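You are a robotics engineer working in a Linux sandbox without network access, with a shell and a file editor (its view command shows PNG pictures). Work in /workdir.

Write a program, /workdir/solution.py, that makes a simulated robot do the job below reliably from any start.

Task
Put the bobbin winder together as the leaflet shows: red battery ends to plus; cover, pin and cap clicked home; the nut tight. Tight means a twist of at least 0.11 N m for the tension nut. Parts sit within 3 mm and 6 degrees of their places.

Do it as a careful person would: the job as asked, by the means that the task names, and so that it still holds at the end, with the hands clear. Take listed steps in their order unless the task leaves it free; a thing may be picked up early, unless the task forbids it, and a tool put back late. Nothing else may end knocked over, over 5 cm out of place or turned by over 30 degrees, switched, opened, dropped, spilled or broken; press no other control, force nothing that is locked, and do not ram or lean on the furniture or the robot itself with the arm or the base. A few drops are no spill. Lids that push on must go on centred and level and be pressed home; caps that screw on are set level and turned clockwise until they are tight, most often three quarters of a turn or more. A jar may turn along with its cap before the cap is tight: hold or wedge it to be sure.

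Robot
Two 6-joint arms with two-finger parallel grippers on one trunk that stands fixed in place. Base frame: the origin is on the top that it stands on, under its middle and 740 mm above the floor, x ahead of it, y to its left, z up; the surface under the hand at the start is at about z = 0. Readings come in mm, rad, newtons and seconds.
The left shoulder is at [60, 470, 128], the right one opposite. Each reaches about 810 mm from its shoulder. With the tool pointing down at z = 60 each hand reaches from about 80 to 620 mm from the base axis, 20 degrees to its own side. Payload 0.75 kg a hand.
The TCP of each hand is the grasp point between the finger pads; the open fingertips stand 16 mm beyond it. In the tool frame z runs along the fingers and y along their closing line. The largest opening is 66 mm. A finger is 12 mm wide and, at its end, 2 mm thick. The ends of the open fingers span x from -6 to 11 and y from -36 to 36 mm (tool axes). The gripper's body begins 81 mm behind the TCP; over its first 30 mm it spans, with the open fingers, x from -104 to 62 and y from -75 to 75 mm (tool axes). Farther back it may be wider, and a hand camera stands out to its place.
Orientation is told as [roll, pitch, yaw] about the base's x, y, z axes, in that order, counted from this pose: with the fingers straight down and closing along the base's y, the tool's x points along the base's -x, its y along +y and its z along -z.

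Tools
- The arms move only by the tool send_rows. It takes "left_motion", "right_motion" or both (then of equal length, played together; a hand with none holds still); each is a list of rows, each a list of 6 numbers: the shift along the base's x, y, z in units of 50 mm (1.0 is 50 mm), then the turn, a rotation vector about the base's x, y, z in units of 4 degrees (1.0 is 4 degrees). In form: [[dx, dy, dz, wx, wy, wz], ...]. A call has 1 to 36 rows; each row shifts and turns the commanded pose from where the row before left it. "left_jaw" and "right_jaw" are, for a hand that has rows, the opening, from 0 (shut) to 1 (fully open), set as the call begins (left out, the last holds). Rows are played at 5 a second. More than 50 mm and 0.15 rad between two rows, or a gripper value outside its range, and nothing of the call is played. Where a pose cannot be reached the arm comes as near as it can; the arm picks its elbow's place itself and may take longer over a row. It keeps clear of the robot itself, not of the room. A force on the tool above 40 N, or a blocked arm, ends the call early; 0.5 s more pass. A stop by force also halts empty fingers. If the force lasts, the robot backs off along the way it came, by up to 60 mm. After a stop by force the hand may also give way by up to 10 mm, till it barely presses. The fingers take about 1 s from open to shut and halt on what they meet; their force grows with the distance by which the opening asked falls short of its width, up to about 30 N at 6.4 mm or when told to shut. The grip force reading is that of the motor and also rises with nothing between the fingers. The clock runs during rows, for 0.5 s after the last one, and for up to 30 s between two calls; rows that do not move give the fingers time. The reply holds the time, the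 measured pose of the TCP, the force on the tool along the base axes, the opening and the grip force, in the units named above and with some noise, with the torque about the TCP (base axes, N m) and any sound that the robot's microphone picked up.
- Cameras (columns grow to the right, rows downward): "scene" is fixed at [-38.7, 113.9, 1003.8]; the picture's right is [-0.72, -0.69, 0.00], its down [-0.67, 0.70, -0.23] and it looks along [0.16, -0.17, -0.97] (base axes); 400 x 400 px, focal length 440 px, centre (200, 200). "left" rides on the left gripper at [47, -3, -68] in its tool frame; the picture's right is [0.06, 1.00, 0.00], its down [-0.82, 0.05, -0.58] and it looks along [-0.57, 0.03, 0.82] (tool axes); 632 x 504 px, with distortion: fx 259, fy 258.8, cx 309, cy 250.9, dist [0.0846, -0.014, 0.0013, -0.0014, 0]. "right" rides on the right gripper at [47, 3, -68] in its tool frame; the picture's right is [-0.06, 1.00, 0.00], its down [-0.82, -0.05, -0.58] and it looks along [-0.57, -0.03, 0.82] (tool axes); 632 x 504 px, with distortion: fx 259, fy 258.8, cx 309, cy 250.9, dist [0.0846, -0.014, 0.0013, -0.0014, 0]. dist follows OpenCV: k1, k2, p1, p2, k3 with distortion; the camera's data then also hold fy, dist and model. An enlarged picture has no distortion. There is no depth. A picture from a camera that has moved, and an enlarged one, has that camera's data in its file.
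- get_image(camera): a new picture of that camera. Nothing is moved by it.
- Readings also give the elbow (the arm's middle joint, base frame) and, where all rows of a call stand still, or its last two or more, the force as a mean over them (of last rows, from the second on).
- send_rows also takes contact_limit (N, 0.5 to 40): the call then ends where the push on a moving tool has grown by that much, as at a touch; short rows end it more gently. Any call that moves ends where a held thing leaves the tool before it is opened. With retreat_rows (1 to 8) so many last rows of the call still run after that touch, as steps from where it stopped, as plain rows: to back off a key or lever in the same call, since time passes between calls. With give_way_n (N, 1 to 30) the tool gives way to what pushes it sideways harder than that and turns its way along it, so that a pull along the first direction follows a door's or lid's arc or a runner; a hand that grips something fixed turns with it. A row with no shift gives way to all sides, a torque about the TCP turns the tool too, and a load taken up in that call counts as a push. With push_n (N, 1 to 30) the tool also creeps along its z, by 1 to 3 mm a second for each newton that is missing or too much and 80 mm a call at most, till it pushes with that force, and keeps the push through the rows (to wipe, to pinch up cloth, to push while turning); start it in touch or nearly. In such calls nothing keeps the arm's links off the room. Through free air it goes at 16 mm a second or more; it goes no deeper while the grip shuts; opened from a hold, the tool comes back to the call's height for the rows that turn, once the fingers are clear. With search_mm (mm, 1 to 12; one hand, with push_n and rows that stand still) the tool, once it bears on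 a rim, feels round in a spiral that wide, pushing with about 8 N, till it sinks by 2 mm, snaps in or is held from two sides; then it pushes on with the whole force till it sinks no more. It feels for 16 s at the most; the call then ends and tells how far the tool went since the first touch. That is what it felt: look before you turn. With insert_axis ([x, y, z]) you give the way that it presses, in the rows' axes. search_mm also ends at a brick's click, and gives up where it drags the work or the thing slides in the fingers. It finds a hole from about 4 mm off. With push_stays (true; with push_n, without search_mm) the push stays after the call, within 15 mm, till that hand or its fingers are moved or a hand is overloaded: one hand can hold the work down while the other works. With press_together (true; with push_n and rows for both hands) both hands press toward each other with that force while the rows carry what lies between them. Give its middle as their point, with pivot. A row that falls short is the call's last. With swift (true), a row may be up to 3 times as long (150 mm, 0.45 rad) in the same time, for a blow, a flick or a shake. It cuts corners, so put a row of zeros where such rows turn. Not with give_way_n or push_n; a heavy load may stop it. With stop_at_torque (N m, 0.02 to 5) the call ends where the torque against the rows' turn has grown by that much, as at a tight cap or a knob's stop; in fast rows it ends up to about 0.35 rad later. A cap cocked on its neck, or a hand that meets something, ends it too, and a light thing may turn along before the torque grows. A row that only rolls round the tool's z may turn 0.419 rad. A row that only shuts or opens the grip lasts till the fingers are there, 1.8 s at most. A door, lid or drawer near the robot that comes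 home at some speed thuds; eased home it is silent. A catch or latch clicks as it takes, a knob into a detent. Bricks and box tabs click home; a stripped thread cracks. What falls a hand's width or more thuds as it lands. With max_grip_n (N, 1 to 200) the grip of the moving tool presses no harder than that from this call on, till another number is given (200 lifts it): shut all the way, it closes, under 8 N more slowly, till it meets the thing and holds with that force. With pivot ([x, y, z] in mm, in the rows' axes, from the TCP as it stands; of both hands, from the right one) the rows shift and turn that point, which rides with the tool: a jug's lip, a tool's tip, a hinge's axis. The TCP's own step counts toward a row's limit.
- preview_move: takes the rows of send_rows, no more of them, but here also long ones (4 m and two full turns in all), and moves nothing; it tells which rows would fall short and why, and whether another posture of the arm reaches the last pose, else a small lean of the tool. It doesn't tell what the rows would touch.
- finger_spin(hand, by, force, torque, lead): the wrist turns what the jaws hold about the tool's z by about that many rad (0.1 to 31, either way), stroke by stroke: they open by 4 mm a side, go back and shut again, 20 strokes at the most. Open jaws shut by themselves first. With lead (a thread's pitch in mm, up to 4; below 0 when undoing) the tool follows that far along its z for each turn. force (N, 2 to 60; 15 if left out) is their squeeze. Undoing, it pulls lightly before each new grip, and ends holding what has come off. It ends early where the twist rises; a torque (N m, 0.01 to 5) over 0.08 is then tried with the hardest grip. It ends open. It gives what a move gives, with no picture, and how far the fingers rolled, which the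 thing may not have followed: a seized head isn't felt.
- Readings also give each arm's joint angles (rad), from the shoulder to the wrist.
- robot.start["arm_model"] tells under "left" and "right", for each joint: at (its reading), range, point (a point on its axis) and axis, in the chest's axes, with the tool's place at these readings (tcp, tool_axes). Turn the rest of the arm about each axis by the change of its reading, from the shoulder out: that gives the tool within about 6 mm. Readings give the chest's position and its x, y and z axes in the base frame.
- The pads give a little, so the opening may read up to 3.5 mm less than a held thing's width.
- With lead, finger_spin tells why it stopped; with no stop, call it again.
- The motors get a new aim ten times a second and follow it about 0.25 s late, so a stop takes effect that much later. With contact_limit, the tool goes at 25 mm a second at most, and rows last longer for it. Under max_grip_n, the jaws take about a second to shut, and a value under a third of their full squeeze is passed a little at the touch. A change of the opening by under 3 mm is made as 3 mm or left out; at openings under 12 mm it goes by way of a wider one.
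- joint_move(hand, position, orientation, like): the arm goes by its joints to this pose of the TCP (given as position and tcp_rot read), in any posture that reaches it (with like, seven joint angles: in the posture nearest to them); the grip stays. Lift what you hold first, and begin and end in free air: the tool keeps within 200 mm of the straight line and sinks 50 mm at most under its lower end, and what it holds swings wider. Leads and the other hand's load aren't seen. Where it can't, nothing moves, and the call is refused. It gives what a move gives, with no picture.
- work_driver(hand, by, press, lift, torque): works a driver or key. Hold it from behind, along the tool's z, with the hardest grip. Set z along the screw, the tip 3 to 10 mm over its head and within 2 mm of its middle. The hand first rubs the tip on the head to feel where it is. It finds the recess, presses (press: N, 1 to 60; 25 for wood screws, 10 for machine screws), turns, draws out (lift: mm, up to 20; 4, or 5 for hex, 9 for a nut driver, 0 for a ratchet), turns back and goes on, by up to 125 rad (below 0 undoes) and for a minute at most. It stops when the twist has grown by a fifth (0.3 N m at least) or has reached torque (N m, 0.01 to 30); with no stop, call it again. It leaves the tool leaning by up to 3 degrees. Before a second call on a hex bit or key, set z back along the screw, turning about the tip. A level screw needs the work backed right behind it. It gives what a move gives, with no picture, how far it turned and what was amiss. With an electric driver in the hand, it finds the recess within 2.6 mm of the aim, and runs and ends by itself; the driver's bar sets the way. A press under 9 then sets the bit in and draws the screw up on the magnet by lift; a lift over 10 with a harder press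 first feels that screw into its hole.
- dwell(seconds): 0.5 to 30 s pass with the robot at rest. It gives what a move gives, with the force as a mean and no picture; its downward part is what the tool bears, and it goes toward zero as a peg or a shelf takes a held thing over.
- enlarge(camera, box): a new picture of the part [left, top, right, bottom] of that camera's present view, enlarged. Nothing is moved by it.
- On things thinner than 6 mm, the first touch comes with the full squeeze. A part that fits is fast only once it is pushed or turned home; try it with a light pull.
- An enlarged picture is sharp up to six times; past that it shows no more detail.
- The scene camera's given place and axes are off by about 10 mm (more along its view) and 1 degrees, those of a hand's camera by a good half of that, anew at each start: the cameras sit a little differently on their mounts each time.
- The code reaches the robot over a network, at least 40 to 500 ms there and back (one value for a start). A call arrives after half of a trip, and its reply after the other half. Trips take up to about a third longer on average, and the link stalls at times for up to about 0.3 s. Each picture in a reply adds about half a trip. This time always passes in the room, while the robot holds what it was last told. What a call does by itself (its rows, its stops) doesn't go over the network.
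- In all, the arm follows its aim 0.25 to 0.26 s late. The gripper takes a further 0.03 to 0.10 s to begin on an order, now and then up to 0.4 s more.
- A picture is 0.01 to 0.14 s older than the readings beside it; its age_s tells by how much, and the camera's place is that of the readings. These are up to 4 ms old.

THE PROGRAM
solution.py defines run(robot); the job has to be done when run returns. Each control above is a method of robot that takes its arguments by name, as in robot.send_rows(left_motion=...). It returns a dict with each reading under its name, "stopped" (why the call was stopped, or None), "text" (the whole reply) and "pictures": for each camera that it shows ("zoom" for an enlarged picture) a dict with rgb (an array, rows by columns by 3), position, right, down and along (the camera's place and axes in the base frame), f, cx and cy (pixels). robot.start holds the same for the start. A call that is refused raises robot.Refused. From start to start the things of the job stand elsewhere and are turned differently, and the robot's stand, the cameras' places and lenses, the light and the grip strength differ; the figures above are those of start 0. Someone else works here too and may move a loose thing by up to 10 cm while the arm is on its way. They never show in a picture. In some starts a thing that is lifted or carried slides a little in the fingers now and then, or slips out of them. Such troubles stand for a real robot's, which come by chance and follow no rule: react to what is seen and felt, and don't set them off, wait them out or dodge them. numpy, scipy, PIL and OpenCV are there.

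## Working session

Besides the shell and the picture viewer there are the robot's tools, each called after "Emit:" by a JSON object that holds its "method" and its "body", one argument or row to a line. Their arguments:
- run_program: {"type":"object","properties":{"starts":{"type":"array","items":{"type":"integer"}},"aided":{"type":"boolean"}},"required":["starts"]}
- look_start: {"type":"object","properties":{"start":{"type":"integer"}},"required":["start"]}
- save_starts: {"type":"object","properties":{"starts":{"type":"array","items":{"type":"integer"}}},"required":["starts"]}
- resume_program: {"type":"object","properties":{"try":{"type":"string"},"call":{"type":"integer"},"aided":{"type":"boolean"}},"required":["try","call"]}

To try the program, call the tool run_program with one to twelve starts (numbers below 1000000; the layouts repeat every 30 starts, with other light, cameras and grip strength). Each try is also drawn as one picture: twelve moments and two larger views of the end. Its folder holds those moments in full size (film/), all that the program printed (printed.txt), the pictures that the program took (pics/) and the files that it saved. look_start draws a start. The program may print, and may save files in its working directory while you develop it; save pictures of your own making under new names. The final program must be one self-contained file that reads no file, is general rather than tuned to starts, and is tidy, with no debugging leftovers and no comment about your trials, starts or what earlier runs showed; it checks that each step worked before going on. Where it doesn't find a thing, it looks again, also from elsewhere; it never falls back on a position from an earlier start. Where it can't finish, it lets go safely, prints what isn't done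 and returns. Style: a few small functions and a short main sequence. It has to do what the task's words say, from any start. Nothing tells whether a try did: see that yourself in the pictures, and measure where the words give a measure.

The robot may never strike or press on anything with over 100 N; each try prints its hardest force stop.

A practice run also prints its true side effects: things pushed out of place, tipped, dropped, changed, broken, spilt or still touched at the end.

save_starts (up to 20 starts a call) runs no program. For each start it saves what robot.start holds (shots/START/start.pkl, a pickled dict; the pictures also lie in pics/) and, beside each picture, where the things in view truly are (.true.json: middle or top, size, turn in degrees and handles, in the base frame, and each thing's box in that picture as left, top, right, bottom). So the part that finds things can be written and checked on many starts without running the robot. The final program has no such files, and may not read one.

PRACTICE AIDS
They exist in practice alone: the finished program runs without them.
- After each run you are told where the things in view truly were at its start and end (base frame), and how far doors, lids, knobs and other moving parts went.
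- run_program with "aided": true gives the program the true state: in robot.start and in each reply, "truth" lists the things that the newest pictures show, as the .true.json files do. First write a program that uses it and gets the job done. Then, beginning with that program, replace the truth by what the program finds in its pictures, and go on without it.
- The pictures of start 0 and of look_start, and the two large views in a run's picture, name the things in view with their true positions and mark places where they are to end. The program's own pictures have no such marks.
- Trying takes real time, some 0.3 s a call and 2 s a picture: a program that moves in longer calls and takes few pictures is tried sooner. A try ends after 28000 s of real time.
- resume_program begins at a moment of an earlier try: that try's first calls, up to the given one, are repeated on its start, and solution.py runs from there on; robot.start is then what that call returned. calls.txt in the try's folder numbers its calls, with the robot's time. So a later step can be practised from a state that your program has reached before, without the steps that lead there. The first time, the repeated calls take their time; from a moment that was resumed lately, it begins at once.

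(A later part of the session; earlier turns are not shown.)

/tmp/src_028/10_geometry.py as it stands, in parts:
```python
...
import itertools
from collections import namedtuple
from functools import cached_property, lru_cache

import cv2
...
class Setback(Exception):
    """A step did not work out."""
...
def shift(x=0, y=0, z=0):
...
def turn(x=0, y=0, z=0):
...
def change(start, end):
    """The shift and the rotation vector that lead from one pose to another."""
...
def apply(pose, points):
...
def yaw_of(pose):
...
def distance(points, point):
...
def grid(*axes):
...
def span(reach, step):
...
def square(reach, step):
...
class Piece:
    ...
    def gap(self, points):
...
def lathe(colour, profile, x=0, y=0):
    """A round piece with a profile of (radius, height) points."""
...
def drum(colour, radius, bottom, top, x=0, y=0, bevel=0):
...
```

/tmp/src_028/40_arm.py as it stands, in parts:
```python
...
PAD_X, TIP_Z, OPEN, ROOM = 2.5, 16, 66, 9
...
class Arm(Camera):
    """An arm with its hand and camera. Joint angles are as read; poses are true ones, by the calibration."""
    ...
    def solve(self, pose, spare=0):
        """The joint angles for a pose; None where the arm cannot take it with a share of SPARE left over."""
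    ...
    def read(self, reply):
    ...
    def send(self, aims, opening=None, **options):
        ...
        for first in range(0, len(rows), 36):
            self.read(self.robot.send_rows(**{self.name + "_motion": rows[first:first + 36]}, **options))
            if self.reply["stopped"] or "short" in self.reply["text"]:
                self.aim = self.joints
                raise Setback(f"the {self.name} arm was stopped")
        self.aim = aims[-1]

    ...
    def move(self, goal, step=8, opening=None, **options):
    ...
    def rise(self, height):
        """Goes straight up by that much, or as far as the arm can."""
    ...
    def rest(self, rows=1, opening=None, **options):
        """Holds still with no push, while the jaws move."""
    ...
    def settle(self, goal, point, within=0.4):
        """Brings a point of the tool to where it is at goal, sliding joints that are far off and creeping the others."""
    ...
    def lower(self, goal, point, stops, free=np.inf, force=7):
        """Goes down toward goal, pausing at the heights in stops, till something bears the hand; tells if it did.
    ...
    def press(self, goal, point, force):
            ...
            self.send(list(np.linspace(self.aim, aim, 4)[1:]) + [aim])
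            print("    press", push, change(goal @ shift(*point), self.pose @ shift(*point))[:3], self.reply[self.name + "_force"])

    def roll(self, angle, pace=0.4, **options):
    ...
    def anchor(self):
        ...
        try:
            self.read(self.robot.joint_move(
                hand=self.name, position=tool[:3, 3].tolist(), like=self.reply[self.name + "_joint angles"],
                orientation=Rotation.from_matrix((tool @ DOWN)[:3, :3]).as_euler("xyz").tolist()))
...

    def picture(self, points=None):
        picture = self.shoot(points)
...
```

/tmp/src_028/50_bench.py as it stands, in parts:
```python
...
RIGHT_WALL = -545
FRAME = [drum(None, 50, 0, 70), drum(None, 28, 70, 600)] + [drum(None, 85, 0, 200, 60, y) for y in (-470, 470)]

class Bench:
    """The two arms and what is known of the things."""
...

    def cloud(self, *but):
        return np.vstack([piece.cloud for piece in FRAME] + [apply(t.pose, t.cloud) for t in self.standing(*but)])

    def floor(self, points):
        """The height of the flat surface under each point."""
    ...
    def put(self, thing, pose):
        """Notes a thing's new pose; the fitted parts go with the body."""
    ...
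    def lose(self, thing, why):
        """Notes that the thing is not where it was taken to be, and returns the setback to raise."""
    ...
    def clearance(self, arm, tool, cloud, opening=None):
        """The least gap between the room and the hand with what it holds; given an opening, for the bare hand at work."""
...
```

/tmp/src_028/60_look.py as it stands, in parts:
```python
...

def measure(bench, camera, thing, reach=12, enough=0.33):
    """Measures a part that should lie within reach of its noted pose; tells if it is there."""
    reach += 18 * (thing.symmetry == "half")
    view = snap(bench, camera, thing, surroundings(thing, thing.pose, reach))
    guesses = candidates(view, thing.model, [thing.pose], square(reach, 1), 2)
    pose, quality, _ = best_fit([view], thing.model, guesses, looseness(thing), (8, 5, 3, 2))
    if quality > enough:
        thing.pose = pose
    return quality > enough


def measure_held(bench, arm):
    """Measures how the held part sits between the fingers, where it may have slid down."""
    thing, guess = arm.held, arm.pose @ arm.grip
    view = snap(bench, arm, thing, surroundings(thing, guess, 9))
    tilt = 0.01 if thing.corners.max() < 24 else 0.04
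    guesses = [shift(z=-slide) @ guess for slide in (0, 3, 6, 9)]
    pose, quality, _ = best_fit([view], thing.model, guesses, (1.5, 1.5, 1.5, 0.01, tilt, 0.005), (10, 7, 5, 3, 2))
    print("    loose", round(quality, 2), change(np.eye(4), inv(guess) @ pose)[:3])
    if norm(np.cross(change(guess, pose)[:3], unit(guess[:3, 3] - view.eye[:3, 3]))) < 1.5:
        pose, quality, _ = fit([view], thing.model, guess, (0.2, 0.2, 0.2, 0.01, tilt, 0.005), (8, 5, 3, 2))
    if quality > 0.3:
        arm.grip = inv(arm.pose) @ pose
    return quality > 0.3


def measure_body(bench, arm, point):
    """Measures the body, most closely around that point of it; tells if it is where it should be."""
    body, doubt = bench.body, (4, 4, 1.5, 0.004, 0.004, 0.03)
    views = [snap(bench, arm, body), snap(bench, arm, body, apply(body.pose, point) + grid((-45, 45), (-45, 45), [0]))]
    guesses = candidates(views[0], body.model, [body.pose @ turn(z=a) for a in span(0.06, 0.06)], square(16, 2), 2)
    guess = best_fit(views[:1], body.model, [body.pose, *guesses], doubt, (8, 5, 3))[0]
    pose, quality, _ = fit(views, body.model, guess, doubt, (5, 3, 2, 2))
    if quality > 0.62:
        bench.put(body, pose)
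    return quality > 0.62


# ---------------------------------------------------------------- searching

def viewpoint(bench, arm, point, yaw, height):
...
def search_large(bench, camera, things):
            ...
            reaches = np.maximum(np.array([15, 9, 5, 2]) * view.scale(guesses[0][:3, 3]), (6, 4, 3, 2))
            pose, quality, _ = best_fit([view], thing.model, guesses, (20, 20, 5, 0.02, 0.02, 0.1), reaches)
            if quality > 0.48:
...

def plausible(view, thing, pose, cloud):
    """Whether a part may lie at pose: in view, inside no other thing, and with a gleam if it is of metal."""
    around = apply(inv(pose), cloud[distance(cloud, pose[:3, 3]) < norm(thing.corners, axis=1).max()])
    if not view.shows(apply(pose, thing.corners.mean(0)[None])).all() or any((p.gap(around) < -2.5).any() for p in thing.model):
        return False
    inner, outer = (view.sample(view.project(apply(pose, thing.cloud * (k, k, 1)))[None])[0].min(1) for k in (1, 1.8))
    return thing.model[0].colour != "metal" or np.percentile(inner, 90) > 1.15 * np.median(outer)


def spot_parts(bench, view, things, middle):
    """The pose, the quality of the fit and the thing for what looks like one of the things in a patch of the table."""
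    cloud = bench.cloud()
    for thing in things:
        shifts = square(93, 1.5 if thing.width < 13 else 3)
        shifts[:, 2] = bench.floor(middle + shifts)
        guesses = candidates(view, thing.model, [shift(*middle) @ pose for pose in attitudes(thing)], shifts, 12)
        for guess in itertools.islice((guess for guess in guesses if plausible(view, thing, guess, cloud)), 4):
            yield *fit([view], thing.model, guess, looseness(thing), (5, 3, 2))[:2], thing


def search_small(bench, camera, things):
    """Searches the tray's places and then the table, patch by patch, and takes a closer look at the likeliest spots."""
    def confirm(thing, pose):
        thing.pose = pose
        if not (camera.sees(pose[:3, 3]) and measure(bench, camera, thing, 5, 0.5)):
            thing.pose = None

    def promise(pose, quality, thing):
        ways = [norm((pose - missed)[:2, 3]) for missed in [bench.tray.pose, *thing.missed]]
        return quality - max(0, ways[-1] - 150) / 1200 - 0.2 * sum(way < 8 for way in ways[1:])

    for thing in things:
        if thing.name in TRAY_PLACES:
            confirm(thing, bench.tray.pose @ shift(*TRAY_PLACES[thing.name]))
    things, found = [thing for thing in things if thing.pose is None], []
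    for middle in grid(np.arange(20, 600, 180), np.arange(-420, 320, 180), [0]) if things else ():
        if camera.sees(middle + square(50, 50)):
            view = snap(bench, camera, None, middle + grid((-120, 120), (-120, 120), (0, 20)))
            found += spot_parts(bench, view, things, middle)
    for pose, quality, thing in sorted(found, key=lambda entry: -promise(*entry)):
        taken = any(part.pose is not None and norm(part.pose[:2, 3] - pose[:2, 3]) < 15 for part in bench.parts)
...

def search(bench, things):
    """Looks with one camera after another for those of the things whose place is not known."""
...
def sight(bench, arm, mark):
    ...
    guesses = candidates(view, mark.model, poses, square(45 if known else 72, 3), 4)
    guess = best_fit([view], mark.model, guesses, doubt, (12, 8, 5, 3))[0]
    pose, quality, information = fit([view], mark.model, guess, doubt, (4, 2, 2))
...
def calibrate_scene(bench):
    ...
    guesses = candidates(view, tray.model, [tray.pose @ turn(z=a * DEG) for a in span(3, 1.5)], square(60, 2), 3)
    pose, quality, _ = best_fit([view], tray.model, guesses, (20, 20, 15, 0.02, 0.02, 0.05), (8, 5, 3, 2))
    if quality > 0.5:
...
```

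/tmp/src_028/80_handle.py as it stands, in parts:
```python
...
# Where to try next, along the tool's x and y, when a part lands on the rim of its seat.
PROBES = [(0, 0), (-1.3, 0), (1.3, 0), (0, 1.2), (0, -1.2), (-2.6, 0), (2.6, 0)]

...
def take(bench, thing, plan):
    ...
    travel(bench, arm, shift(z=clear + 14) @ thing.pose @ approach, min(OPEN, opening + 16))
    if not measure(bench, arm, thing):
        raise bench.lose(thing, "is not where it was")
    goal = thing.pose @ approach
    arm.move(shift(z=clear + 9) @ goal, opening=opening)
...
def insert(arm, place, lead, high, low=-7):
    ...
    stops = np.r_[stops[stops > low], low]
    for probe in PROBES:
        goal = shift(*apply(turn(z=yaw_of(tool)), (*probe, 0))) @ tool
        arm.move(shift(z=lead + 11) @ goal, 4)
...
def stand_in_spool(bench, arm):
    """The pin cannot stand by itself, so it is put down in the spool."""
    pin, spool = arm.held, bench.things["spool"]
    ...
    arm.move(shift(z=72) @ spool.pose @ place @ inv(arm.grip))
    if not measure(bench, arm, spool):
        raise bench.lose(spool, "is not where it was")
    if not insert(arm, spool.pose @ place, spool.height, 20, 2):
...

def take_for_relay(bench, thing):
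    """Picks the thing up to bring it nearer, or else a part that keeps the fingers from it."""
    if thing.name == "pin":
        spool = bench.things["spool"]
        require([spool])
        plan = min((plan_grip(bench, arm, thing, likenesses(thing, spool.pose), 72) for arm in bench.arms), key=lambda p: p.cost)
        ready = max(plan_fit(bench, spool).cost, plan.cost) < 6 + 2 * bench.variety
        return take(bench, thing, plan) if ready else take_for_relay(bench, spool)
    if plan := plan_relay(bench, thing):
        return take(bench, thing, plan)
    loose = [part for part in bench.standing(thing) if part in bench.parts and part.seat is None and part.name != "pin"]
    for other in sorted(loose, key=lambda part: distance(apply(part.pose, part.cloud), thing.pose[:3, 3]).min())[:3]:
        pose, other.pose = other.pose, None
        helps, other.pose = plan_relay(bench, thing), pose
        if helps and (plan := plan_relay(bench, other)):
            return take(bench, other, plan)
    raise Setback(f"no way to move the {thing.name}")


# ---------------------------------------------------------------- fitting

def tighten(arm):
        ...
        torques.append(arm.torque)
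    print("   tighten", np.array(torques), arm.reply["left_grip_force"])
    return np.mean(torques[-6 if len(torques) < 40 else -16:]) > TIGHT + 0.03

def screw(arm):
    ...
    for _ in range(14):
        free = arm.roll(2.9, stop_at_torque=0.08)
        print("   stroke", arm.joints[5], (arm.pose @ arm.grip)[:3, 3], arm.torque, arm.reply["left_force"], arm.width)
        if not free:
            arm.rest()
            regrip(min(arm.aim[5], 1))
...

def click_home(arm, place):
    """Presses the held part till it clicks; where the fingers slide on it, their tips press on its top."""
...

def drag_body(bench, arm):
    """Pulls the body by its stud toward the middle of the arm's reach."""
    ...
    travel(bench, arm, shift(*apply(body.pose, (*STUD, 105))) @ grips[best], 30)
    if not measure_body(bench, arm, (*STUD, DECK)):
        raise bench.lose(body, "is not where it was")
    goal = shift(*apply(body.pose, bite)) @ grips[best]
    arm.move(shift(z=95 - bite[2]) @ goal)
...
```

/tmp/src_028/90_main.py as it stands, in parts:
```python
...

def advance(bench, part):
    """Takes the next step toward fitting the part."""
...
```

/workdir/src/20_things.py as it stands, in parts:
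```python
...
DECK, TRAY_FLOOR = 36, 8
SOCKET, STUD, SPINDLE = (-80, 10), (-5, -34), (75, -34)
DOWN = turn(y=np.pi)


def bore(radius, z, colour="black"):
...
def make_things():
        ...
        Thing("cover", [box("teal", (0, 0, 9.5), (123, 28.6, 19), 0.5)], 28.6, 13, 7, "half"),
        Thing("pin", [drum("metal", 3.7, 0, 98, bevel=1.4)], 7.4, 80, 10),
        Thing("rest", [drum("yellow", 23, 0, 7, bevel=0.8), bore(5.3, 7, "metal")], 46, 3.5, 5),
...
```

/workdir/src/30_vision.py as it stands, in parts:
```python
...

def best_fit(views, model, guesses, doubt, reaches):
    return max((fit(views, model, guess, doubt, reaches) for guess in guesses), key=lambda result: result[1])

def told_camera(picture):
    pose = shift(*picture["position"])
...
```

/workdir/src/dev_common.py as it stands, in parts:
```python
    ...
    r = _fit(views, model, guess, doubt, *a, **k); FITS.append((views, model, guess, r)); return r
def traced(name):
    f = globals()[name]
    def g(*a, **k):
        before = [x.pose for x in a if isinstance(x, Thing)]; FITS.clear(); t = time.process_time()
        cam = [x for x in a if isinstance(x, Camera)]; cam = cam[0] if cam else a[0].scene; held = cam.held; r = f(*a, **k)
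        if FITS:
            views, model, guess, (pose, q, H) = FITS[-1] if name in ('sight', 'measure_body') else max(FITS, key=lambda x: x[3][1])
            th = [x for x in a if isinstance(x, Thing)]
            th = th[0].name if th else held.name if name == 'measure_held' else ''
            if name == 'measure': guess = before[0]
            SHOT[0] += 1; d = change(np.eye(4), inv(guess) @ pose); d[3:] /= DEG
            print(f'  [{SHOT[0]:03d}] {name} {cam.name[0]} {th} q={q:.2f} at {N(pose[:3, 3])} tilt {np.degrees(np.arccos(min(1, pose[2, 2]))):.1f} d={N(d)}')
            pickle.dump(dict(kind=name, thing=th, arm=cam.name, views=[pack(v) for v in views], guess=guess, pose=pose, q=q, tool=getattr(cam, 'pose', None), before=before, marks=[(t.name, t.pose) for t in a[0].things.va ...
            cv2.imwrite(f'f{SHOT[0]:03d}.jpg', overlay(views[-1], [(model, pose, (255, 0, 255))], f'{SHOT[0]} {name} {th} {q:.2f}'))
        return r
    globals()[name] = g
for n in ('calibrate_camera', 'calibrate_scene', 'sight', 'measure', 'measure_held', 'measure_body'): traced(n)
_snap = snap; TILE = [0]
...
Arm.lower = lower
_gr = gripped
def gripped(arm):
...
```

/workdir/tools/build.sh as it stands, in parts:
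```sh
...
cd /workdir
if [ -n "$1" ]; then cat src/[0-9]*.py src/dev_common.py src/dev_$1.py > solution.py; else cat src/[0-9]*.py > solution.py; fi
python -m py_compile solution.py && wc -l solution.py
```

```bash
cd /workdir; cat > /tmp/e1.py <<'E'
import sys; sys.path.insert(0,'tools'); from sub import *
between('30_vision.py','def best_fit(','def told_camera','''def share_shown(view, model, pose):
    rows = outline(view, model, pose)
    return view.shows(apply(pose, rows[:, :3] + 0.3 * rows[:, 3:6])).mean()


def best_fit(view, model, guesses, doubt, reaches, pull=0):
    """The pose and the quality of the best fit from any of the guesses; each mm from the first guess costs pull."""
    def merit(pose, quality):
        return quality * share_shown(view, model, pose) - pull * norm((pose - guesses[0])[:3, 3])

    return max((fit([view], model, guess, doubt, reaches)[:2] for guess in guesses), key=lambda result: merit(*result))


''')
sub('20_things.py','''[drum("metal", 3.7, 0, 98, bevel=1.4)], 7.4''','''[drum("metal", 3.7, 0, 98, bevel=1.4), bore(2.3, 98, "metal")], 7.4''')
sub('20_things.py','''SOCKET, STUD, SPINDLE = (-80, 10), (-5, -34), (75, -34)
''','''SOCKET, STUD, SPINDLE = (-80, 10), (-5, -34), (75, -34)
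# The radius and the bevel of the posts that the parts are threaded on.
POSTS = {SOCKET: (3.7, 1.4), STUD: (3, 1), SPINDLE: (3, 1.2)}
''')
between('60_look.py','def measure(bench','# ---------------------------------------------------------------- searching','''def measure(bench, camera, thing, reach=12, enough=0.33):
    """Measures a part that should lie within reach of its noted pose; tells if it is there."""
    reach += 18 * (thing.symmetry == "half")
    view = snap(bench, camera, thing, surroundings(thing, thing.pose, reach))
    guesses = [thing.pose, *candidates(view, thing.model, [thing.pose], square(reach, 1), 2)]
    pose, quality = best_fit(view, thing.model, guesses, looseness(thing), (8, 5, 3, 2), 0.005)
    if quality > enough:
        thing.pose = pose
    return quality > enough


def measure_held(bench, arm):
    """Measures how the held part sits between the fingers, where it may have slid down."""
    thing = arm.held
    view = snap(bench, arm, thing, surroundings(thing, arm.pose @ arm.grip, 9))
    slides = [*np.outer(sorted(span(5, 1.25), key=abs), view.eye[:3, 1]), *np.outer((3, 6, 9), (0, 0, -1))]
    doubt = *[0.7 if thing.name == "spring" else 2] * 3, 0.01, 0.01 if thing.corners.max() < 24 else 0.04, 0.005
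    pose, quality = best_fit(view, thing.model, [shift(*slide) @ arm.pose @ arm.grip for slide in slides], doubt, (7, 5, 3, 2), 0.007)
    if quality > 0.3:
        arm.grip = inv(arm.pose) @ pose
    return quality > 0.3


def measure_body(bench, arm, point):
    """Measures the body, most closely around that point of it; it must be about where it was noted."""
    body, doubt = bench.body, (4, 4, 1.5, 0.004, 0.004, 0.03)
    views = [snap(bench, arm, body), snap(bench, arm, body, apply(body.pose, point) + grid((-45, 45), (-45, 45), [0]))]
    guesses = candidates(views[0], body.model, [body.pose @ turn(z=a) for a in span(0.06, 0.06)], square(60, 3), 3)
    guess = best_fit(views[0], body.model, [body.pose, *guesses], doubt, (8, 5, 3))[0]
    pose, quality, _ = fit(views, body.model, guess, doubt, (5, 3, 2, 2))
    if quality < 0.55 or norm(apply(pose - body.pose, point)) > 12:
        raise bench.lose(body, "is not where it was")
    bench.put(body, pose)


def measure_post(bench, arm, spot, height):
    """How far the top of the post at that spot of the body lies from its due place, as a pin may lean a little."""
    (radius, bevel), top = POSTS[spot], bench.body.pose @ shift(*spot, height)
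    model = [lathe("metal", [(radius, -10), (radius, -bevel), (radius - bevel, 0)]), bore(radius - bevel, 0, "metal")]
    post = bench.things["pin" if spot == SOCKET else "body"]
    view = snap(bench, arm, post, top[:3, 3] + grid((-20, 20), (-20, 20), [0]))
    guesses = [shift(*offset) @ top for offset in sorted(square(3, 1.5), key=norm)]
    pose, quality = best_fit(view, model, guesses, (1, 1, 0.1, 0.01, 0.01, 0.001), (5, 3, 2), 0.03)
    return (pose - top)[:2, 3] * (quality > 0.5 and share_shown(view, model, pose) > 0.6)


''')
sub('60_look.py','pose, quality, _ = best_fit([view], thing.model, guesses, (20','pose, quality = best_fit(view, thing.model, guesses, (20')
sub('60_look.py','best_fit([view], mark.model','best_fit(view, mark.model')
sub('60_look.py','pose, quality, _ = best_fit([view], tray.model','pose, quality = best_fit(view, tray.model')
between('60_look.py','def plausible(','def search(bench','''def plausible(view, thing, pose, cloud):
    """Whether a part may lie at pose: well in view, inside no other thing, and with a gleam if it is of metal."""
    around = apply(inv(pose), cloud[distance(cloud, pose[:3, 3]) < norm(thing.corners, axis=1).max()])
    if any((piece.gap(around) < -2.5).any() for piece in thing.model) or share_shown(view, thing.model, pose) < 0.7:
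        return False
    inner, outer = (view.sample(view.project(apply(pose, thing.cloud * (k, k, 1)))[None])[0].min(1) for k in (1, 1.8))
    return thing.model[0].colour != "metal" or np.percentile(inner, 90) > 1.15 * np.median(outer)


def spot_parts(bench, view, things, middle):
    """The pose, the quality of the fit and the thing for what looks like one of the things in a patch of the table."""
    cloud = bench.cloud()
    for thing in things:
        shifts = square(93, 1.5 if thing.width < 13 else 3)
        shifts[:, 2] = bench.floor(middle + shifts)
        guesses = candidates(view, thing.model, [shift(*middle) @ pose for pose in attitudes(thing)], shifts, 12)
        for guess in itertools.islice((guess for guess in guesses if plausible(view, thing, guess, cloud)), 4):
            pose, quality, _ = fit([view], thing.model, guess, looseness(thing), (5, 3, 2))
            if plausible(view, thing, pose, cloud):
                yield pose, quality, thing


def search_small(bench, camera, things):
    """Searches the tray's places and then the table, patch by patch, and takes a closer look at the likeliest spots."""
    enough = 0.47 - 0.02 * min(bench.variety, 4)

    def confirm(thing, pose):
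        if thing.pose is None and pose is not None and camera.sees(pose[:3, 3]):
            thing.pose = pose
            if not measure(bench, camera, thing, 5, enough):
                thing.pose = None

    def promise(pose, quality, thing):
        ways = [norm((pose - missed)[:2, 3]) for missed in [bench.tray.pose, *thing.missed]]
        return quality - max(0, ways[-1] - 150) / 1200 - 0.2 * sum(way < 8 for way in ways[1:])

    for thing in things:
        if thing.name in TRAY_PLACES:
            confirm(thing, bench.tray.pose @ shift(*TRAY_PLACES[thing.name]))
        if thing.name == "pin":
            confirm(thing, bench.things["spool"].pose)
    things, found = [thing for thing in things if thing.pose is None], []
    for middle in grid(np.arange(20, 600, 180), np.arange(-420, 320, 180), [0]) if things else ():
        if camera.sees(middle + square(50, 50)):
            view = snap(bench, camera, None, middle + grid((-120, 120), (-120, 120), (0, 20)))
            found += spot_parts(bench, view, things, middle)
    for pose, quality, thing in sorted(found, key=lambda entry: -promise(*entry)):
        taken = any(part.pose is not None and norm(part.pose[:2, 3] - pose[:2, 3]) < 15 for part in bench.parts)
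        if promise(pose, quality, thing) > enough - 0.1 and quality > enough - 0.02 and not taken:
            confirm(thing, pose)


''')
sub('50_bench.py','FRAME = [drum(None, 50, 0, 70), drum(None, 28, 70, 600)] + [drum(None, 85, 0, 200, 60, y) for y in (-470, 470)]',
'''FRAME = [drum(None, 50, 0, 70), drum(None, 42, 70, 135), drum(None, 28, 135, 600),
         drum(None, 85, 0, 200, 60, -470), drum(None, 85, 0, 200, 60, 470)]''')
E
python /tmp/e1.py; grep -n "best_fit" src/*.py
```

```text
src/30_vision.py:171:def best_fit(view, model, guesses, doubt, reaches, pull=0):
src/60_look.py:29:    pose, quality = best_fit(view, thing.model, guesses, looseness(thing), (8, 5, 3, 2), 0.005)
src/60_look.py:41:    pose, quality = best_fit(view, thing.model, [shift(*slide) @ arm.pose @ arm.grip for slide in slides], doubt, (7, 5, 3, 2), 0.007)
src/60_look.py:52:    guess = best_fit(views[0], body.model, [body.pose, *guesses], doubt, (8, 5, 3))[0]
src/60_look.py:66:    pose, quality = best_fit(view, model, guesses, (1, 1, 0.1, 0.01, 0.01, 0.001), (5, 3, 2), 0.03)
src/60_look.py:107:            pose, quality = best_fit(view, thing.model, guesses, (20, 20, 5, 0.02, 0.02, 0.1), reaches)
src/60_look.py:229:    guess = best_fit(view, mark.model, guesses, doubt, (12, 8, 5, 3))[0]
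src/60_look.py:269:    pose, quality = best_fit(view, tray.model, guesses, (20, 20, 15, 0.02, 0.02, 0.05), (8, 5, 3, 2))
```

```bash
cd /workdir; cat tools/probes.py; python tools/stat.py 028 2>&1 | head -30 | cut -c1-200; python tools/probes.py cover 1 7 028 | cut -c1-230 | head -70
```

```text
import sys,re,glob
part=sys.argv[1]; least=int(sys.argv[2]); tail=int(sys.argv[3])
for f in sorted(sum([glob.glob(f'/workdir/runs/{r}_start*/log.txt') for r in sys.argv[4:]],[])):
    L=open(f).read().split('\n')
    for i,l in enumerate(L):
        if 'measure_held l' in l and part in l and 'measure_body' in L[i+1]:
            j=i+2; out=[]
            while L[j].startswith('    '):
                if L[j].startswith('    lower'): out.append('     '+' '.join(L[j].split()[2:][-tail:]))
                elif 'press' in L[j]: out.append(L[j])
                j+=1
            if sum('press' not in o for o in out)>=least:
                lean=[x for x in L[:i] if x.startswith('take')][-1].split('lean')[1].split()[0]
                print(f.split('/')[3],'lean',lean,l[:6],l.split('q=')[1],'| body',L[i+1].split('q=')[1].split(' d=')[0]); print(*out,sep='\n'); print('   ',L[j][:110])
first battery   probes 1 1 1 1 1 1 1 1 1 1 1 1 | held q 0.72 0.79 0.81 0.81 med 0.94 | take q 0.53 0.71 0.76 | seat q 0.82 0.84 0.86 | off max [0.84 0.84 0.23]
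second battery  probes 1 1 1 1 1 2 -1 1 1 1 1 1 1 | held q 0.67 0.88 0.88 0.88 med 0.92 | take q 0.7 0.76 0.8 | seat q 0.83 0.83 0.87 | off max [1.07 1.04 0.12]
cover           probes 1 1 1 5 5 -7 1 1 5 3 1 1 2 1 | held q 0.73 0.83 0.84 0.86 med 0.92 | take q 0.0 0.23 0.36 | seat q 0.68 0.89 0.94 | off max [0.75 0.7  0.14]
pin             probes 1 1 1 1 1 1 1 1 1 1 1 | held q 0.6 0.72 0.74 0.78 med 0.89 | take q 0.0 0.09 0.33 | seat q 0.46 0.58 0.67 | off max [2.19 0.84 0.05]
rest            probes 1 1 1 1 1 1 1 1 1 1 1 | held q 0.07 0.09 0.09 0.75 med 0.88 | take q 0.39 0.45 0.53 | seat q 0.93 0.96 0.96 | off max [1.16 1.31 0.29]
spool           probes 1 1 1 -7 -7 -7 -7 4 1 1 1 1 1 1 1 | held q 0.6 0.61 0.62 0.64 med 0.71 | take q 0.44 0.45 0.47 | seat q 0.59 0.63 0.67 | off max [1.08 1.41 0.28]
cap             probes 1 1 1 6 1 1 1 1 1 1 1 | held q 0.51 0.69 0.75 0.75 med 0.78 | take q 0.03 0.03 0.05 | seat q 0.86 0.87 0.87 | off max [1.59 1.08 1.19]
first disc      probes 1 1 1 1 1 1 1 1 1 1 1 | held q 0.27 0.29 0.6 0.72 med 0.9 | take q 0.66 0.69 0.75 | seat q 0.7 0.85 0.86 | off max [0.78 1.03 0.12]
second disc     probes 4 3 1 1 1 1 1 1 4 1 1 | held q 0.23 0.28 0.34 0.61 med 0.9 | take q 0.55 0.57 0.6 | seat q 0.72 0.83 0.83 | off max [1.75 1.16 0.14]
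spring          probes 3 3 1 1 1 1 1 1 1 3 1 | held q 0.6 0.62 0.7 0.7 med 0.73 | take q 0.0 0.0 0.02 | seat q 0.62 0.65 0.69 | off max [1.67 3.5  0.01]
nut             probes 1 1 1 1 1 1 1 1 1 1 1 | held q 0.73 0.74 0.75 0.77 med 0.85 | take q 0.05 0.59 0.6 | seat q 0.72 0.72 0.72 | off max [2.54 3.59 0.2 ]
bobbin          probes 1 1 1 1 1 1 1 1 1 1 1 | held q 0.69 0.74 0.76 0.8 med 0.84 | take q 0.58 0.67 0.71 | seat q 0.88 0.94 0.94 | off max [0.71 0.72 0.19]
Traceback (most recent call last):
  File "/workdir/tools/stat.py", line 19, in <module>
    o=np.array(off[k]); print(f'{k:15s} probes',*pr[k],'| held q',*np.sort(q[k])[:4],'med',np.median(q[k]).round(2),'| take q',*np.sort(qt[k])[:3],'| seat q',*np.sort(qs[k])[:3],'| off max',np.abs(o).
                                ^^^^^^^
TypeError: unsupported format string passed to NoneType.__format__
028_start30 lean 20   [051 0.89 at (68.2,206,90.4) tilt 0.5 d=(-0.4,-0.6,4.3,-0.2,0.1,0.7) | body 0.85 at (120.4,205.1,0.4) tilt 0.2
     (0.1,-0.4,12.0|2) (0.3,-1.2,10.4|2) (0.5,-1.3,9.3|2) (0.7,-0.7,7.0|2) (0.6,-1.1,5.9|8) (0.6,-1.7,3.6|7) (1.1,-2.3,1.3|10)
    press 8 [ 1.32 -2.66  0.11] [1.6, -1.0, 16.2]
    press 12 [ 1.32 -2.66  0.01] [1.5, -0.7, 27.9]
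    press 16 [ 1.3  -2.81 -0.34] [-0.1, 3.3, 31.7]
    SETBACK the left arm cannot go straight there
028_start30 lean 29   [054 0.93 at (68,202.6,92.4) tilt 1.2 d=(1.9,-0.5,10.2,0.4,1.4,-0.1) | body 0.92 at (121.3,205.1,0.5) tilt 0.2
     (0.4,-0.3,12.7|2) (0.4,-0.3,11.0|2) (0.5,-0.7,9.2|2) (0.6,-0.8,6.8|2) (0.4,-0.1,4.8|3) (0.6,-0.2,2.1|3) (0.7,-0.5,0.6|10)
    press 8 [ 1.11 -0.94 -0.48] [0.3, -1.8, 20.4]
      [056] measure l cover q=0.89 at (67.6,204.9,36.8) tilt 0.2 d=(0.3,-0.2,0.1,0,0,0.2)
028_start31 lean 0   [049 0.86 at (254.2,68.7,90.8) tilt 0.2 d=(0.8,0.2,9.6,0,-0.1,0.2) | body 0.88 at (277.6,117.6,0.2) tilt 0.6
     (-0.1,0.1,11.3|1) (-0.0,-0.1,9.8|2) (-0.0,0.1,7.3|2) (0.1,-0.2,3.5|2) (-0.4,-0.3,2.0|3) (-0.2,-0.8,0.8|7) (-0.2,-1.0,0.4|12)
    press 8 [-0.73 -0.77 -0.27] [-1.6, 0.3, 19.2]
      [051] measure l cover q=0.94 at (254.8,69.3,36.8) tilt 0.6 d=(0.4,-0.3,0.1,0,0,0.2)
028_start32 lean 0   [049 0.91 at (309.4,147.5,87.9) tilt 0.6 d=(-0.6,-0.7,5.6,0.2,0.4,0) | body 0.91 at (262.3,171.7,-0.2) tilt 0.2
     (-0.5,0.2,15.5|2) (-0.3,0.1,14.6|2) (-0.6,-0.0,12.9|2) (-0.3,-0.5,11.1|2) (-0.4,-0.2,9.6|2) (-0.7,0.0,7.6|6) (-0.6,-0.1,7.2|12)
     (0.9,-0.4,15.2|2) (0.4,-0.1,14.1|2) (0.3,0.2,12.8|2) (0.2,-0.2,11.7|2) (-0.1,0.7,9.6|1) (-0.1,0.8,8.4|2) (0.0,0.2,7.1|14)
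     (0.4,-0.5,15.2|2) (0.2,-0.3,13.7|2) (-0.3,0.6,12.0|5) (-0.1,-0.0,11.5|2) (0.5,-0.5,10.2|2) (0.4,-0.5,8.1|2) (0.5,-0.7,7.1|12)
     (-0.2,0.4,15.1|2) (0.1,0.3,13.6|2) (0.1,0.5,12.6|2) (-0.2,0.5,10.8|2) (-0.3,0.4,9.1|3) (-0.1,0.1,7.8|3) (0.3,-0.6,7.1|13)
     (-0.6,0.7,12.6|2) (-0.4,0.7,11.6|2) (-0.4,0.5,9.6|2) (-0.4,0.4,7.8|2) (-0.3,0.0,4.8|3) (-0.4,0.1,2.0|2) (-0.0,-0.2,1.1|9)
    press 8 [0.93 0.1  0.02] [0.0, -1.0, 18.6]
      [051] measure l cover q=0.94 at (309.6,146.4,35.9) tilt 0.2 d=(-0.5,0.2,0.1,0,0,0)
028_start33 lean 0   [050 0.87 at (244.1,199.7,92.8) tilt 0.2 d=(-2,-0.9,7.3,0.1,0.5,-0.1) | body 0.88 at (194.2,212.5,1.6) tilt 0.2
     (0.4,0.3,15.0|3) (0.8,-0.3,13.2|3) (0.6,-0.4,11.9|1) (0.7,-0.6,10.6|2) (0.6,0.1,9.3|5) (1.0,-1.0,8.4|3) (1.5,-1.2,7.8|14)
     (0.1,0.1,15.0|3) (0.2,0.3,13.2|3) (0.2,0.4,12.1|3) (0.2,0.6,11.3|3) (0.5,0.2,9.7|3) (0.6,0.1,8.1|3) (0.8,-0.6,6.2|11)
     (0.3,0.3,15.5|2) (0.5,0.0,13.6|2) (1.0,-0.2,12.4|3) (0.2,0.5,11.2|2) (0.8,-0.2,9.5|3) (0.6,-0.1,8.6|6) (0.8,-0.3,8.1|17)
     (-0.1,0.2,15.7|3) (0.3,-0.1,13.8|2) (0.2,-0.1,12.9|3) (0.5,-0.2,11.1|3) (0.6,-0.3,9.6|3) (0.5,-0.4,8.1|4) (0.5,-0.3,7.9|19)
     (0.4,-0.3,7.9|5) (1.2,-1.5,6.0|4) (1.5,-1.7,3.3|3) (1.6,-2.1,1.5|6) (1.6,-1.9,0.5|7) (2.1,-2.2,-0.4|10) (2.2,-2.4,-0.6|16)
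    press 8 [ 2.87 -1.35 -0.8 ] [0.9, -0.1, 16.4]
    press 12 [ 2.97 -1.75 -1.39] [0.4, 2.4, 22.6]
      [052] measure l cover q=1.00 at (245.6,199.6,37.8) tilt 0.2 d=(-0.8,-0.3,0,0,0,-0.4)
028_start34 lean 0   [052 0.96 at (246.5,190.1,93.1) tilt 0.4 d=(-2.4,-1,10.8,0.3,0.2,-0.3) | body 0.92 at (219.4,140.4,0.8) tilt 0.6
     (-0.1,-0.2,18.1|1) (-0.0,0.0,15.4|2) (0.3,-0.4,13.7|2) (-0.2,-0.1,12.4|1) (0.2,0.0,11.5|2) (0.1,-0.1,9.3|5) (0.1,-0.1,8.8|6)
     (0.5,0.3,15.5|3) (0.9,0.0,13.5|3) (0.4,0.4,12.4|2) (0.6,0.2,11.0|2) (0.2,0.3,9.3|2) (0.5,-0.2,8.3|5) (0.5,-0.2,6.6|13)
     (0.7,-0.5,18.3|2) (0.2,0.3,15.6|3) (-0.1,0.9,13.3|3) (0.0,0.6,12.3|2) (0.2,0.3,11.3|2) (0.3,0.4,10.0|2) (0.4,0.3,8.8|7)
     (0.1,0.6,14.7|3) (0.1,0.9,13.5|2) (0.3,0.5,12.5|3) (0.3,0.4,11.0|2) (0.6,0.4,9.4|2) (0.6,0.4,9.0|6) (0.4,0.2,7.9|16)
     (0.5,0.5,13.7|2) (0.6,0.5,12.0|3) (0.7,0.4,10.9|3) (0.2,0.6,9.4|2) (0.8,0.2,7.9|5) (1.0,0.4,6.4|6) (1.3,0.5,4.5|14)
     (1.6,-0.0,18.6|3) (1.1,0.2,15.1|2) (0.7,0.8,13.6|3) (0.9,0.5,12.4|2) (0.6,1.1,10.7|3) (0.6,0.8,10.6|7)
     (1.7,-0.1,18.3|2) (1.0,-0.1,14.7|2) (0.9,0.2,13.8|1) (0.7,0.1,12.5|2) (0.8,0.5,11.0|3) (1.1,0.0,10.0|7)
    SETBACK the cover does not go into its seat
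028_start34 lean 0   [054 0.98 at (246.3,190.4,92.2) tilt 5.2 d=(-3,-1.4,10.2,0,-5.4,0.2) | body 0.94 at (219.5,140.6,0.4) tilt 0.6
     (0.2,-0.0,10.8|2) (-0.0,-0.3,10.4|4) (-0.2,-0.5,7.6|3) (0.1,-0.5,5.3|2) (-0.4,-0.4,2.6|5) (-0.1,-0.9,1.5|7) (-0.0,-0.9,1.1|13)
    press 8 [-0.68 -0.79 -0.1 ] [-1.7, -0.5, 18.1]
      [056] measure l cover q=1.00 at (244.3,188.9,36.9) tilt 0.6 d=(-0.3,-0.7,0.1,0,0,0.1)
028_start35 lean 0   [042 0.96 at (345.3,172.8,90.3) tilt 0.7 d=(-0.3,0.1,4.4,0,0.2,0.2) | body 0.92 at (310.9,212.2,0.7) tilt 0.2
     (0.4,-0.9,9.4|1) (0.2,-0.7,6.7|2) (0.0,-0.9,5.5|3) (-0.1,-1.2,2.9|2) (-0.3,-1.0,1.3|5) (0.2,-1.4,1.1|8) (0.6,-1.8,0.5|15)
      [044] measure l cover q=0.96 at (346.8,172.1,36.9) tilt 0.2 d=(0.1,0.1,0,0,0,-0.3)
028_start36 lean 0   [044 0.96 at (261.1,64.5,89.7) tilt 1.0 d=(0.1,-0.4,0.1,0.7,0.2,0.2) | body 0.93 at (228.6,106.3,0) tilt 0.4
     (-0.2,0.0,14.8|3) (-0.4,0.6,12.7|3) (-0.3,0.3,12.1|2) (-0.5,1.1,10.7|2) (-0.5,0.5,9.0|1) (-0.7,1.0,7.5|5) (-0.7,1.0,7.3|12)
     (0.3,-0.0,17.6|2) (0.5,-0.2,14.8|2) (0.4,-0.5,13.5|2) (0.4,-0.6,12.0|7)
     (0.1,-0.0,15.4|3) (-0.3,0.2,14.4|2) (-0.3,-0.0,13.9|2) (-0.6,0.5,12.3|2) (-0.5,-0.1,9.8|2) (-0.2,-0.5,7.7|3) (-0.2,-0.5,7.4|16)
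     (-0.7,0.5,17.3|2) (-0.5,0.2,14.3|2) (-0.2,-0.4,13.8|2) (-0.1,-0.2,12.3|2) (0.1,-0.5,11.0|3) (-0.0,0.2,8.9|3) (-0.0,-0.0,7.5|7)
     (0.2,0.7,11.6|3) (0.5,0.6,11.0|3) (0.3,0.8,8.6|3) (-0.1,1.3,6.8|3) (-0.1,0.8,3.8|2) (0.1,0.3,2.0|3) (-0.1,0.1,1.0|12)
    press 8 [1.11 0.37 0.09] [1.4, -1.3, 21.9]
      [046] measure l cover q=1.00 at (262.4,64.4,36.3) tilt 0.4 d=(-0.2,0.5,0.1,0,0,-0.3)
028_start37 lean 0   [047 0.87 at (209.2,143.5,90.1) tilt 0.4 d=(-2.3,0.8,0.7,0,0.2,0.3) | body 0.98 at (180.6,188.6,0.2) tilt 0.3
     (0.1,0.1,14.2|1) (-0.4,0.6,13.1|3) (-0.3,0.2,12.2|2) (-0.4,0.4,10.5|2) (-0.3,0.4,9.0|2) (-0.3,0.5,7.8|6) (0.2,-0.7,7.5|16)
     (0.1,0.6,17.3|2) (0.2,-0.1,13.7|3) (0.0,-0.2,11.7|3) (0.5,-0.8,9.9|3) (0.2,-0.9,8.5|3) (0.0,-1.0,7.4|13)
     (1.2,-0.3,12.1|2) (1.2,-0.2,10.6|3) (1.0,0.2,9.6|2) (1.1,0.1,8.1|1) (1.0,0.1,4.1|2) (1.0,0.2,1.9|8) (1.2,0.1,1.4|15)
    press 8 [ 1.15 -0.62  0.2 ] [1.4, -1.8, 21.0]
      [049] measure l cover q=0.96 at (212.5,145,36.5) tilt 0.3 d=(-0.2,-0.3,0.1,0,0,0.1)
028_start38 lean 0   [048 0.92 at (174.2,254.1,91.3) tilt 0.2 d=(-0.2,-0.6,1.3,0,0.2,-0.1) | body 0.90 at (196.4,205.3,0.2) tilt 0.0
     (0.3,-0.6,12.0|3) (0.3,-0.0,10.6|4) (0.4,-0.9,9.9|5) (0.4,-1.0,7.4|3) (0.4,-0.9,4.2|4) (0.3,-1.2,1.8|2) (0.9,-1.7,0.5|10)
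    press 8 [ 0.87 -1.7   0.2 ] [-0.1, -1.5, 15.7]
    press 12 [ 0.35 -1.45 -0.71] [-1.2, 0.1, 24.3]
      [050] measure l cover q=1.00 at (172.7,253.6,36.3) tilt 0.0 d=(0.2,-0.3,0.1,0,0,-0.1)
028_start39 lean 0   [051 0.95 at (176,171.4,91.5) tilt 0.2 d=(0.5,0.6,9.8,0.1,0.4,0.3) | body 0.85 at (156.7,220.8,0.2) tilt 0.3
     (-0.3,-0.3,12.3|2) (-0.3,-0.3,11.2|3) (-0.3,-0.2,9.4|2) (-0.4,-0.2,7.0|3) (-0.3,-0.2,4.3|3) (-0.8,-0.2,2.1|5) (-0.6,-0.3,1.3|14)
    press 8 [-1.21 -0.27  0.04] [0.3, -2.3, 21.7]
      [053] measure l cover q=0.98 at (178.4,171.2,36.3) tilt 0.3 d=(0.4,0.1,0.1,0,0,0.1)
```

```bash
cd /workdir; cat > /tmp/e2.py <<'E'
import sys; sys.path.insert(0,'tools'); from sub import *
sub('10_geometry.py','from collections import namedtuple\n','from collections import namedtuple\nfrom contextlib import suppress\n')
sub('60_look.py','def measure(bench, camera, thing, reach=12, enough=0.33):','def measure(bench, camera, thing, reach=18, enough=0.33):')
sub('60_look.py','reach += 18 * (thing.symmetry == "half")','reach += 14 * (thing.symmetry == "half" and thing.seat is None)')
sub('80_handle.py','PROBES = [(0, 0), (-1.3, 0), (1.3, 0), (0, 1.2), (0, -1.2), (-2.6, 0), (2.6, 0)]',
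 'PROBES = 1.3 * np.array([(0, 0), (-1, 0), (1, 0), (0, -1), (0, 1), (-2, 0), (2, 0), (-1, -1), (1, 1), (1, -1), (-1, 1)])')
sub('80_handle.py','''    if not measure(bench, arm, thing):
        raise bench.lose(thing, "is not where it was")
    goal =''','''    noted = thing.pose
    if not measure(bench, arm, thing):
        raise bench.lose(thing, "is not where it was")
    if norm((thing.pose - noted)[:2, 3]) > 10:
        raise Setback(f"the {thing.name} has moved")
    goal =''')
sub('80_handle.py','    for probe in PROBES:\n','    for probe in 0.7 * PROBES[:, ::-1] if arm.held.name == "cover" else PROBES:\n')
sub('80_handle.py','''    """The pin cannot stand by itself, so it is put down in the spool."""''','''    """The pin would hardly stand by itself, so it is put down in the spool."""''')
sub('80_handle.py','''    if not measure(bench, arm, spool):
        raise bench.lose(spool, "is not where it was")''','''    if not measure(bench, arm, spool, 10):
        raise bench.lose(spool, "is not where it was")''')
between('80_handle.py','def take_for_relay','# ---------------------------------------------------------------- fitting','''def take_for_relay(bench, thing):
    """Picks the thing up to bring it nearer, or else a part that keeps the fingers from it."""
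    spool = bench.things["spool"]
    if thing.name == "pin" and any(plan_grip(bench, arm, thing, None, 0).cost < np.inf for arm in bench.arms):
        require([spool])
        plan = min((plan_grip(bench, arm, thing, likenesses(thing, spool.pose), 72) for arm in bench.arms), key=lambda p: p.cost)
        ready = max(plan_fit(bench, spool).cost, plan.cost) < 6 + 2 * bench.variety
        return take(bench, thing, plan) if ready else take_for_relay(bench, spool)
    if plan := plan_relay(bench, thing):
        return take(bench, thing, plan)
    loose = [part for part in bench.loose() if part.pose is not None and part.name not in (thing.name, "pin")]
    for other in sorted(loose, key=lambda part: distance(apply(part.pose, part.cloud), thing.pose[:3, 3]).min())[:3]:
        pose, other.pose = other.pose, None
        helps, other.pose = plan_relay(bench, thing), pose
        if helps and (plan := plan_relay(bench, other)):
            return take(bench, other, plan)
    raise bench.lose(thing, "cannot be gripped where it seems to be")


''')
between('80_handle.py','def click_home','def drag_body','''def press_on_top(arm, part, place):
    """Presses the part with the shut fingertips, as near to its middle as the arm reaches."""
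    tips = PAD_X, 0, TIP_Z
    along = apply(inv(place) @ arm.pose, tips)[0]
    goals = [shift(*apply(place, (share * along, 0, part.height)) - apply(arm.pose, tips)) @ arm.pose for share in (0, 0.5, 1)]
    goal = next((goal for goal in goals if arm.solve(goal, 0.5) is not None), goals[-1])
    arm.move(shift(z=14) @ goal, opening=0)
    arm.settle(shift(z=14) @ goal, tips)
    arm.lower(goal, tips, (9, 6, 3, 0, -3), 8)
    arm.press(goal, tips, 32)
    arm.rise(25)


def click_home(arm, place):
    """Presses the held part till it clicks; where the fingers slide on it, their tips press on its top."""
    part = arm.held
    arm.rest(5, 0, max_grip_n=200)
    arm.press(place @ inv(arm.grip), arm.grip[:3, 3], 28)
    if not arm.heard and part.name != "cap":
        let_go(arm, part.height - part.bite + part.depth + 20)
        press_on_top(arm, part, place)
    if not arm.heard:
        raise Setback(f"the {part.name} did not click")


def take_aim(bench, arm, seat):
    """Measures where the held part has to go; over a post the hand first steps aside to let the camera see its top."""
    (point, lead, _), body = SEATS[arm.held.name], bench.body
    hover, threaded = shift(z=lead + 16) @ body.pose @ seat @ inv(arm.grip), point[2] > DECK
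    aside = shift(*apply(turn(z=yaw_of(hover)), (-8 - arm.held.corners[:, 0].max(), 0, 0))) @ hover
    roomy = threaded and arm.solve(aside, 0.5) is not None and bench.clearance(arm, aside, bench.cloud()) > 5
    arm.move(aside if roomy else hover)
    measure_body(bench, arm, point)
    return shift(*measure_post(bench, arm, point[:2], point[2] + lead) if threaded else ()) @ body.pose @ seat


def check_seat(bench, arm, part):
    """Looks whether the part is in its seat; the body may have slid while the part was fastened."""
    if part.name == "nut" or not measure(bench, arm, part, 4, 0.2):
        measure_body(bench, arm, part.seat[:3, 3])
        if not measure(bench, arm, part, 4, 0.2):
            part.seat = None
            raise bench.lose(part, "is not in its seat")


def fit_part(bench, arm):
    """Brings the held part to its seat, lowers it there and fastens it."""
    part = arm.held
    _, lead, high = SEATS[part.name]
    try:
        seat = inv(bench.body.pose) @ carry(bench, arm, seats(bench, part), lead + 15)
    finally:
        arm.tries -= 1
    place, arm.heard = take_aim(bench, arm, seat), ""
    # The fingertips reach below the second disc, and must stop short of the first.
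    low = max(1, 1.5 - apply(inv(arm.grip), (0, 0, TIP_Z))[2]) if part.name == "second disc" else -7
    if not insert(arm, place, lead, high, low):
        raise Setback(f"the {part.name} does not go into its seat")
    try:
        if part.name in ("cover", "pin", "cap"):
            click_home(arm, place)
        if part.name == "nut":
            screw(arm)
        part.seat = seat
    finally:
        if arm.held:
            let_go(arm, lead + 25)
    part.pose = place
    check_seat(bench, arm, part)


''')
sub('80_handle.py','''    if not measure_body(bench, arm, (*STUD, DECK)):
        raise bench.lose(body, "is not where it was")
''','''    measure_body(bench, arm, (*STUD, DECK))
''')
sub('50_bench.py','''    def cloud(self, *but):''','''    def loose(self):
        """The parts that are neither fitted nor in a hand."""
        return [part for part in self.parts if part.seat is None and part not in (self.left.held, self.right.held)]

    def cloud(self, *but):''')
between('90_main.py','def advance',None,'''def take_stock(bench, part):
    """Looks for whatever is missing; where the part stays hidden, another may have been mistaken for it."""
    back_off(bench)
    search(bench, [bench.body])
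    search(bench, bench.loose())
    if part in bench.loose() and part.pose is None:
        for other in bench.loose():
            other.pose = None


def advance(bench, part):
    """Takes the next step toward fitting the part."""
    holder, nut = next((arm for arm in bench.arms if arm.held), None), bench.things["nut"]
    require([bench.body] if holder else [bench.body, part])
    if holder and holder.tries:
        fit_part(bench, holder)
    elif holder:
        (stand_in_spool if holder.held.name == "pin" else set_down)(bench, holder)
    elif nut.seat is None and not (within_reach(bench, part) and within_reach(bench, nut)):
        drag_body(bench, bench.left)
    elif (plan := plan_fit(bench, part)).cost < 8 + 3 * bench.variety:
        take(bench, part, plan)
    else:
        bench.variety += 0.5
        take_for_relay(bench, part)


def install(bench, part):
    """Works on the part till it is fitted, trying things a little differently after each setback."""
    bench.variety, shaken = 0, part.pose is None
    while part.seat is None:
        if bench.variety > 10:
            raise Setback(f"the {part.name} could not be fitted")
        try:
            if shaken or bench.body.pose is None:
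                take_stock(bench, part)
            shaken = False
            advance(bench, part)
        except Setback as setback:
            print(f"Trying again: {setback}.")
            bench.variety, shaken = bench.variety + 1, True


def clear_hands(bench):
    """Sets down what is still held and parks the arms."""
    with suppress(Setback):
        back_off(bench)
    for arm in bench.arms:
        with suppress(Setback):
            if arm.held:
                set_down(bench, arm)
        with suppress(Setback):
            park(bench, arm)


def run(robot):
    bench = Bench(robot)
    try:
        survey(bench)
        for part in bench.parts:
            install(bench, part)
        print("The bobbin winder is put together.")
    except Setback as setback:
        print(f"Stopped: {setback}. Not fitted:", ", ".join(part.name for part in bench.parts if part.seat is None))
    clear_hands(bench)
''')
sub('40_arm.py','''            self.read(self.robot.send_rows(**{self.name + "_motion": rows[first:first + 36]}, **options))
''','''            try:
                self.read(self.robot.send_rows(**{self.name + "_motion": rows[first:first + 36]}, **options))
            except self.robot.Refused as refusal:
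                raise Setback(f"the {self.name} arm refused a move ({refusal})") from refusal
''')
between('40_arm.py','''        try:
            self.read(self.robot.joint_move(''','    def picture(self, points=None):','''        with suppress(self.robot.Refused):
            self.read(self.robot.joint_move(
                hand=self.name, position=tool[:3, 3].tolist(), like=self.reply[self.name + "_joint angles"],
                orientation=Rotation.from_matrix((tool @ DOWN)[:3, :3]).as_euler("xyz").tolist()))

''')
# debug prints move to the dev tail
sub('40_arm.py','''            print("    press", push, change(goal @ shift(*point), self.pose @ shift(*point))[:3], self.reply[self.name + "_force"])
''','')
sub('80_handle.py','''    print("   tighten", np.array(torques), arm.reply["left_grip_force"])
''','')
sub('80_handle.py','''        free = arm.roll(2.9, stop_at_torque=0.08)
        print("   stroke", arm.joints[5], (arm.pose @ arm.grip)[:3, 3], arm.torque, arm.reply["left_force"], arm.width)
        if not free:
''','''        if not arm.roll(2.9, stop_at_torque=0.08):
''')
# dev tail
sub('dev_common.py','''def traced(name):
    f = globals()[name]
    def g(*a, **k):
        before = [x.pose for x in a if isinstance(x, Thing)]; FITS.clear(); t = time.process_time()
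        cam = [x for x in a if isinstance(x, Camera)]; cam = cam[0] if cam else a[0].scene; held = cam.held; r = f(*a, **k)
        if FITS:
            views, model, guess, (pose, q, H) = FITS[-1] if name in ('sight', 'measure_body') else max(FITS, key=lambda x: x[3][1])
''','''_bf = best_fit
def best_fit(view, model, guesses, *a, **k):
    r = _bf(view, model, guesses, *a, **k); FITS.append(([view], model, guesses[0], (*r, None))); return r
def traced(name):
    f = globals()[name]
    def g(*a, **k):
        before = [x.pose for x in a if isinstance(x, Thing)] or [a[0].body.pose if isinstance(a[0], Bench) else None]; FITS.clear(); t = time.process_time()
        cam = [x for x in a if isinstance(x, Camera)]; cam = cam[0] if cam else a[0].scene; held = cam.held
        try: return f(*a, **k)
        finally: log_fit(a, before, cam, held)
    def log_fit(a, before, cam, held):
        if FITS:
            views, model, guess, (pose, q, H) = FITS[-1]
''')
sub('dev_common.py',"if name == 'measure': guess = before[0]","if name in ('measure', 'measure_body'): guess = before[0]")
sub('dev_common.py','''q:.2f}'))
        return r
''','''q:.2f}'))
''')
sub('dev_common.py',"q={q:.2f} at","q={q:.2f} s={share_shown(views[-1], model, pose):.1f} at")
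sub('dev_common.py',"'measure_held', 'measure_body'): traced(n)","'measure_held', 'measure_body', 'measure_post'): traced(n)")
sub('dev_common.py','''_gr = gripped''','''_press = Arm.press
def press(self, goal, point, *a, **k):
    mv = self.send
    def m(*b, **c): mv(*b, **c); print('    press', change(goal @ shift(*point), self.pose @ shift(*point))[:3], self.reply[self.name + '_force'])
    self.send = m
    try: return _press(self, goal, point, *a, **k)
    finally: del self.send
Arm.press = press
_roll = Arm.roll
def roll(self, angle, *a, **k):
    r = _roll(self, angle, *a, **k); print(f'    roll {self.joints[5]:.2f} z={(self.pose @ self.grip)[2, 3]:.1f} tq={self.torque:.2f} w={self.width}', r); return r
Arm.roll = roll
_gr = gripped''')
E
python /tmp/e2.py; tools/build.sh full; python -m pyflakes solution.py 2>&1 | head; awk 'length>125' src/[0-9]*.py | wc -l
```

```text
1703 solution.py
python3.13: No module named pyflakes
9
```

```bash
cd /workdir; cat > /tmp/e3.py <<'E'
import sys; sys.path.insert(0,'tools'); from sub import *
between('90_main.py','def take_stock','def advance','''def take_stock(bench):
    back_off(bench)
    search(bench, [bench.body])
    search(bench, bench.loose())


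''')
sub('90_main.py','take_stock(bench, part)','take_stock(bench)')
sub('90_main.py','''    require([bench.body] if holder else [bench.body, part])
''','''    if not holder and part.pose is None:
        # It may have been mistaken for another part, so all are looked for anew.
        for other in bench.loose():
            other.pose = None
    require([bench.body] if holder else [bench.body, part])
''')
E
python /tmp/e3.py; tools/build.sh full
```

```text
1703 solution.py
```

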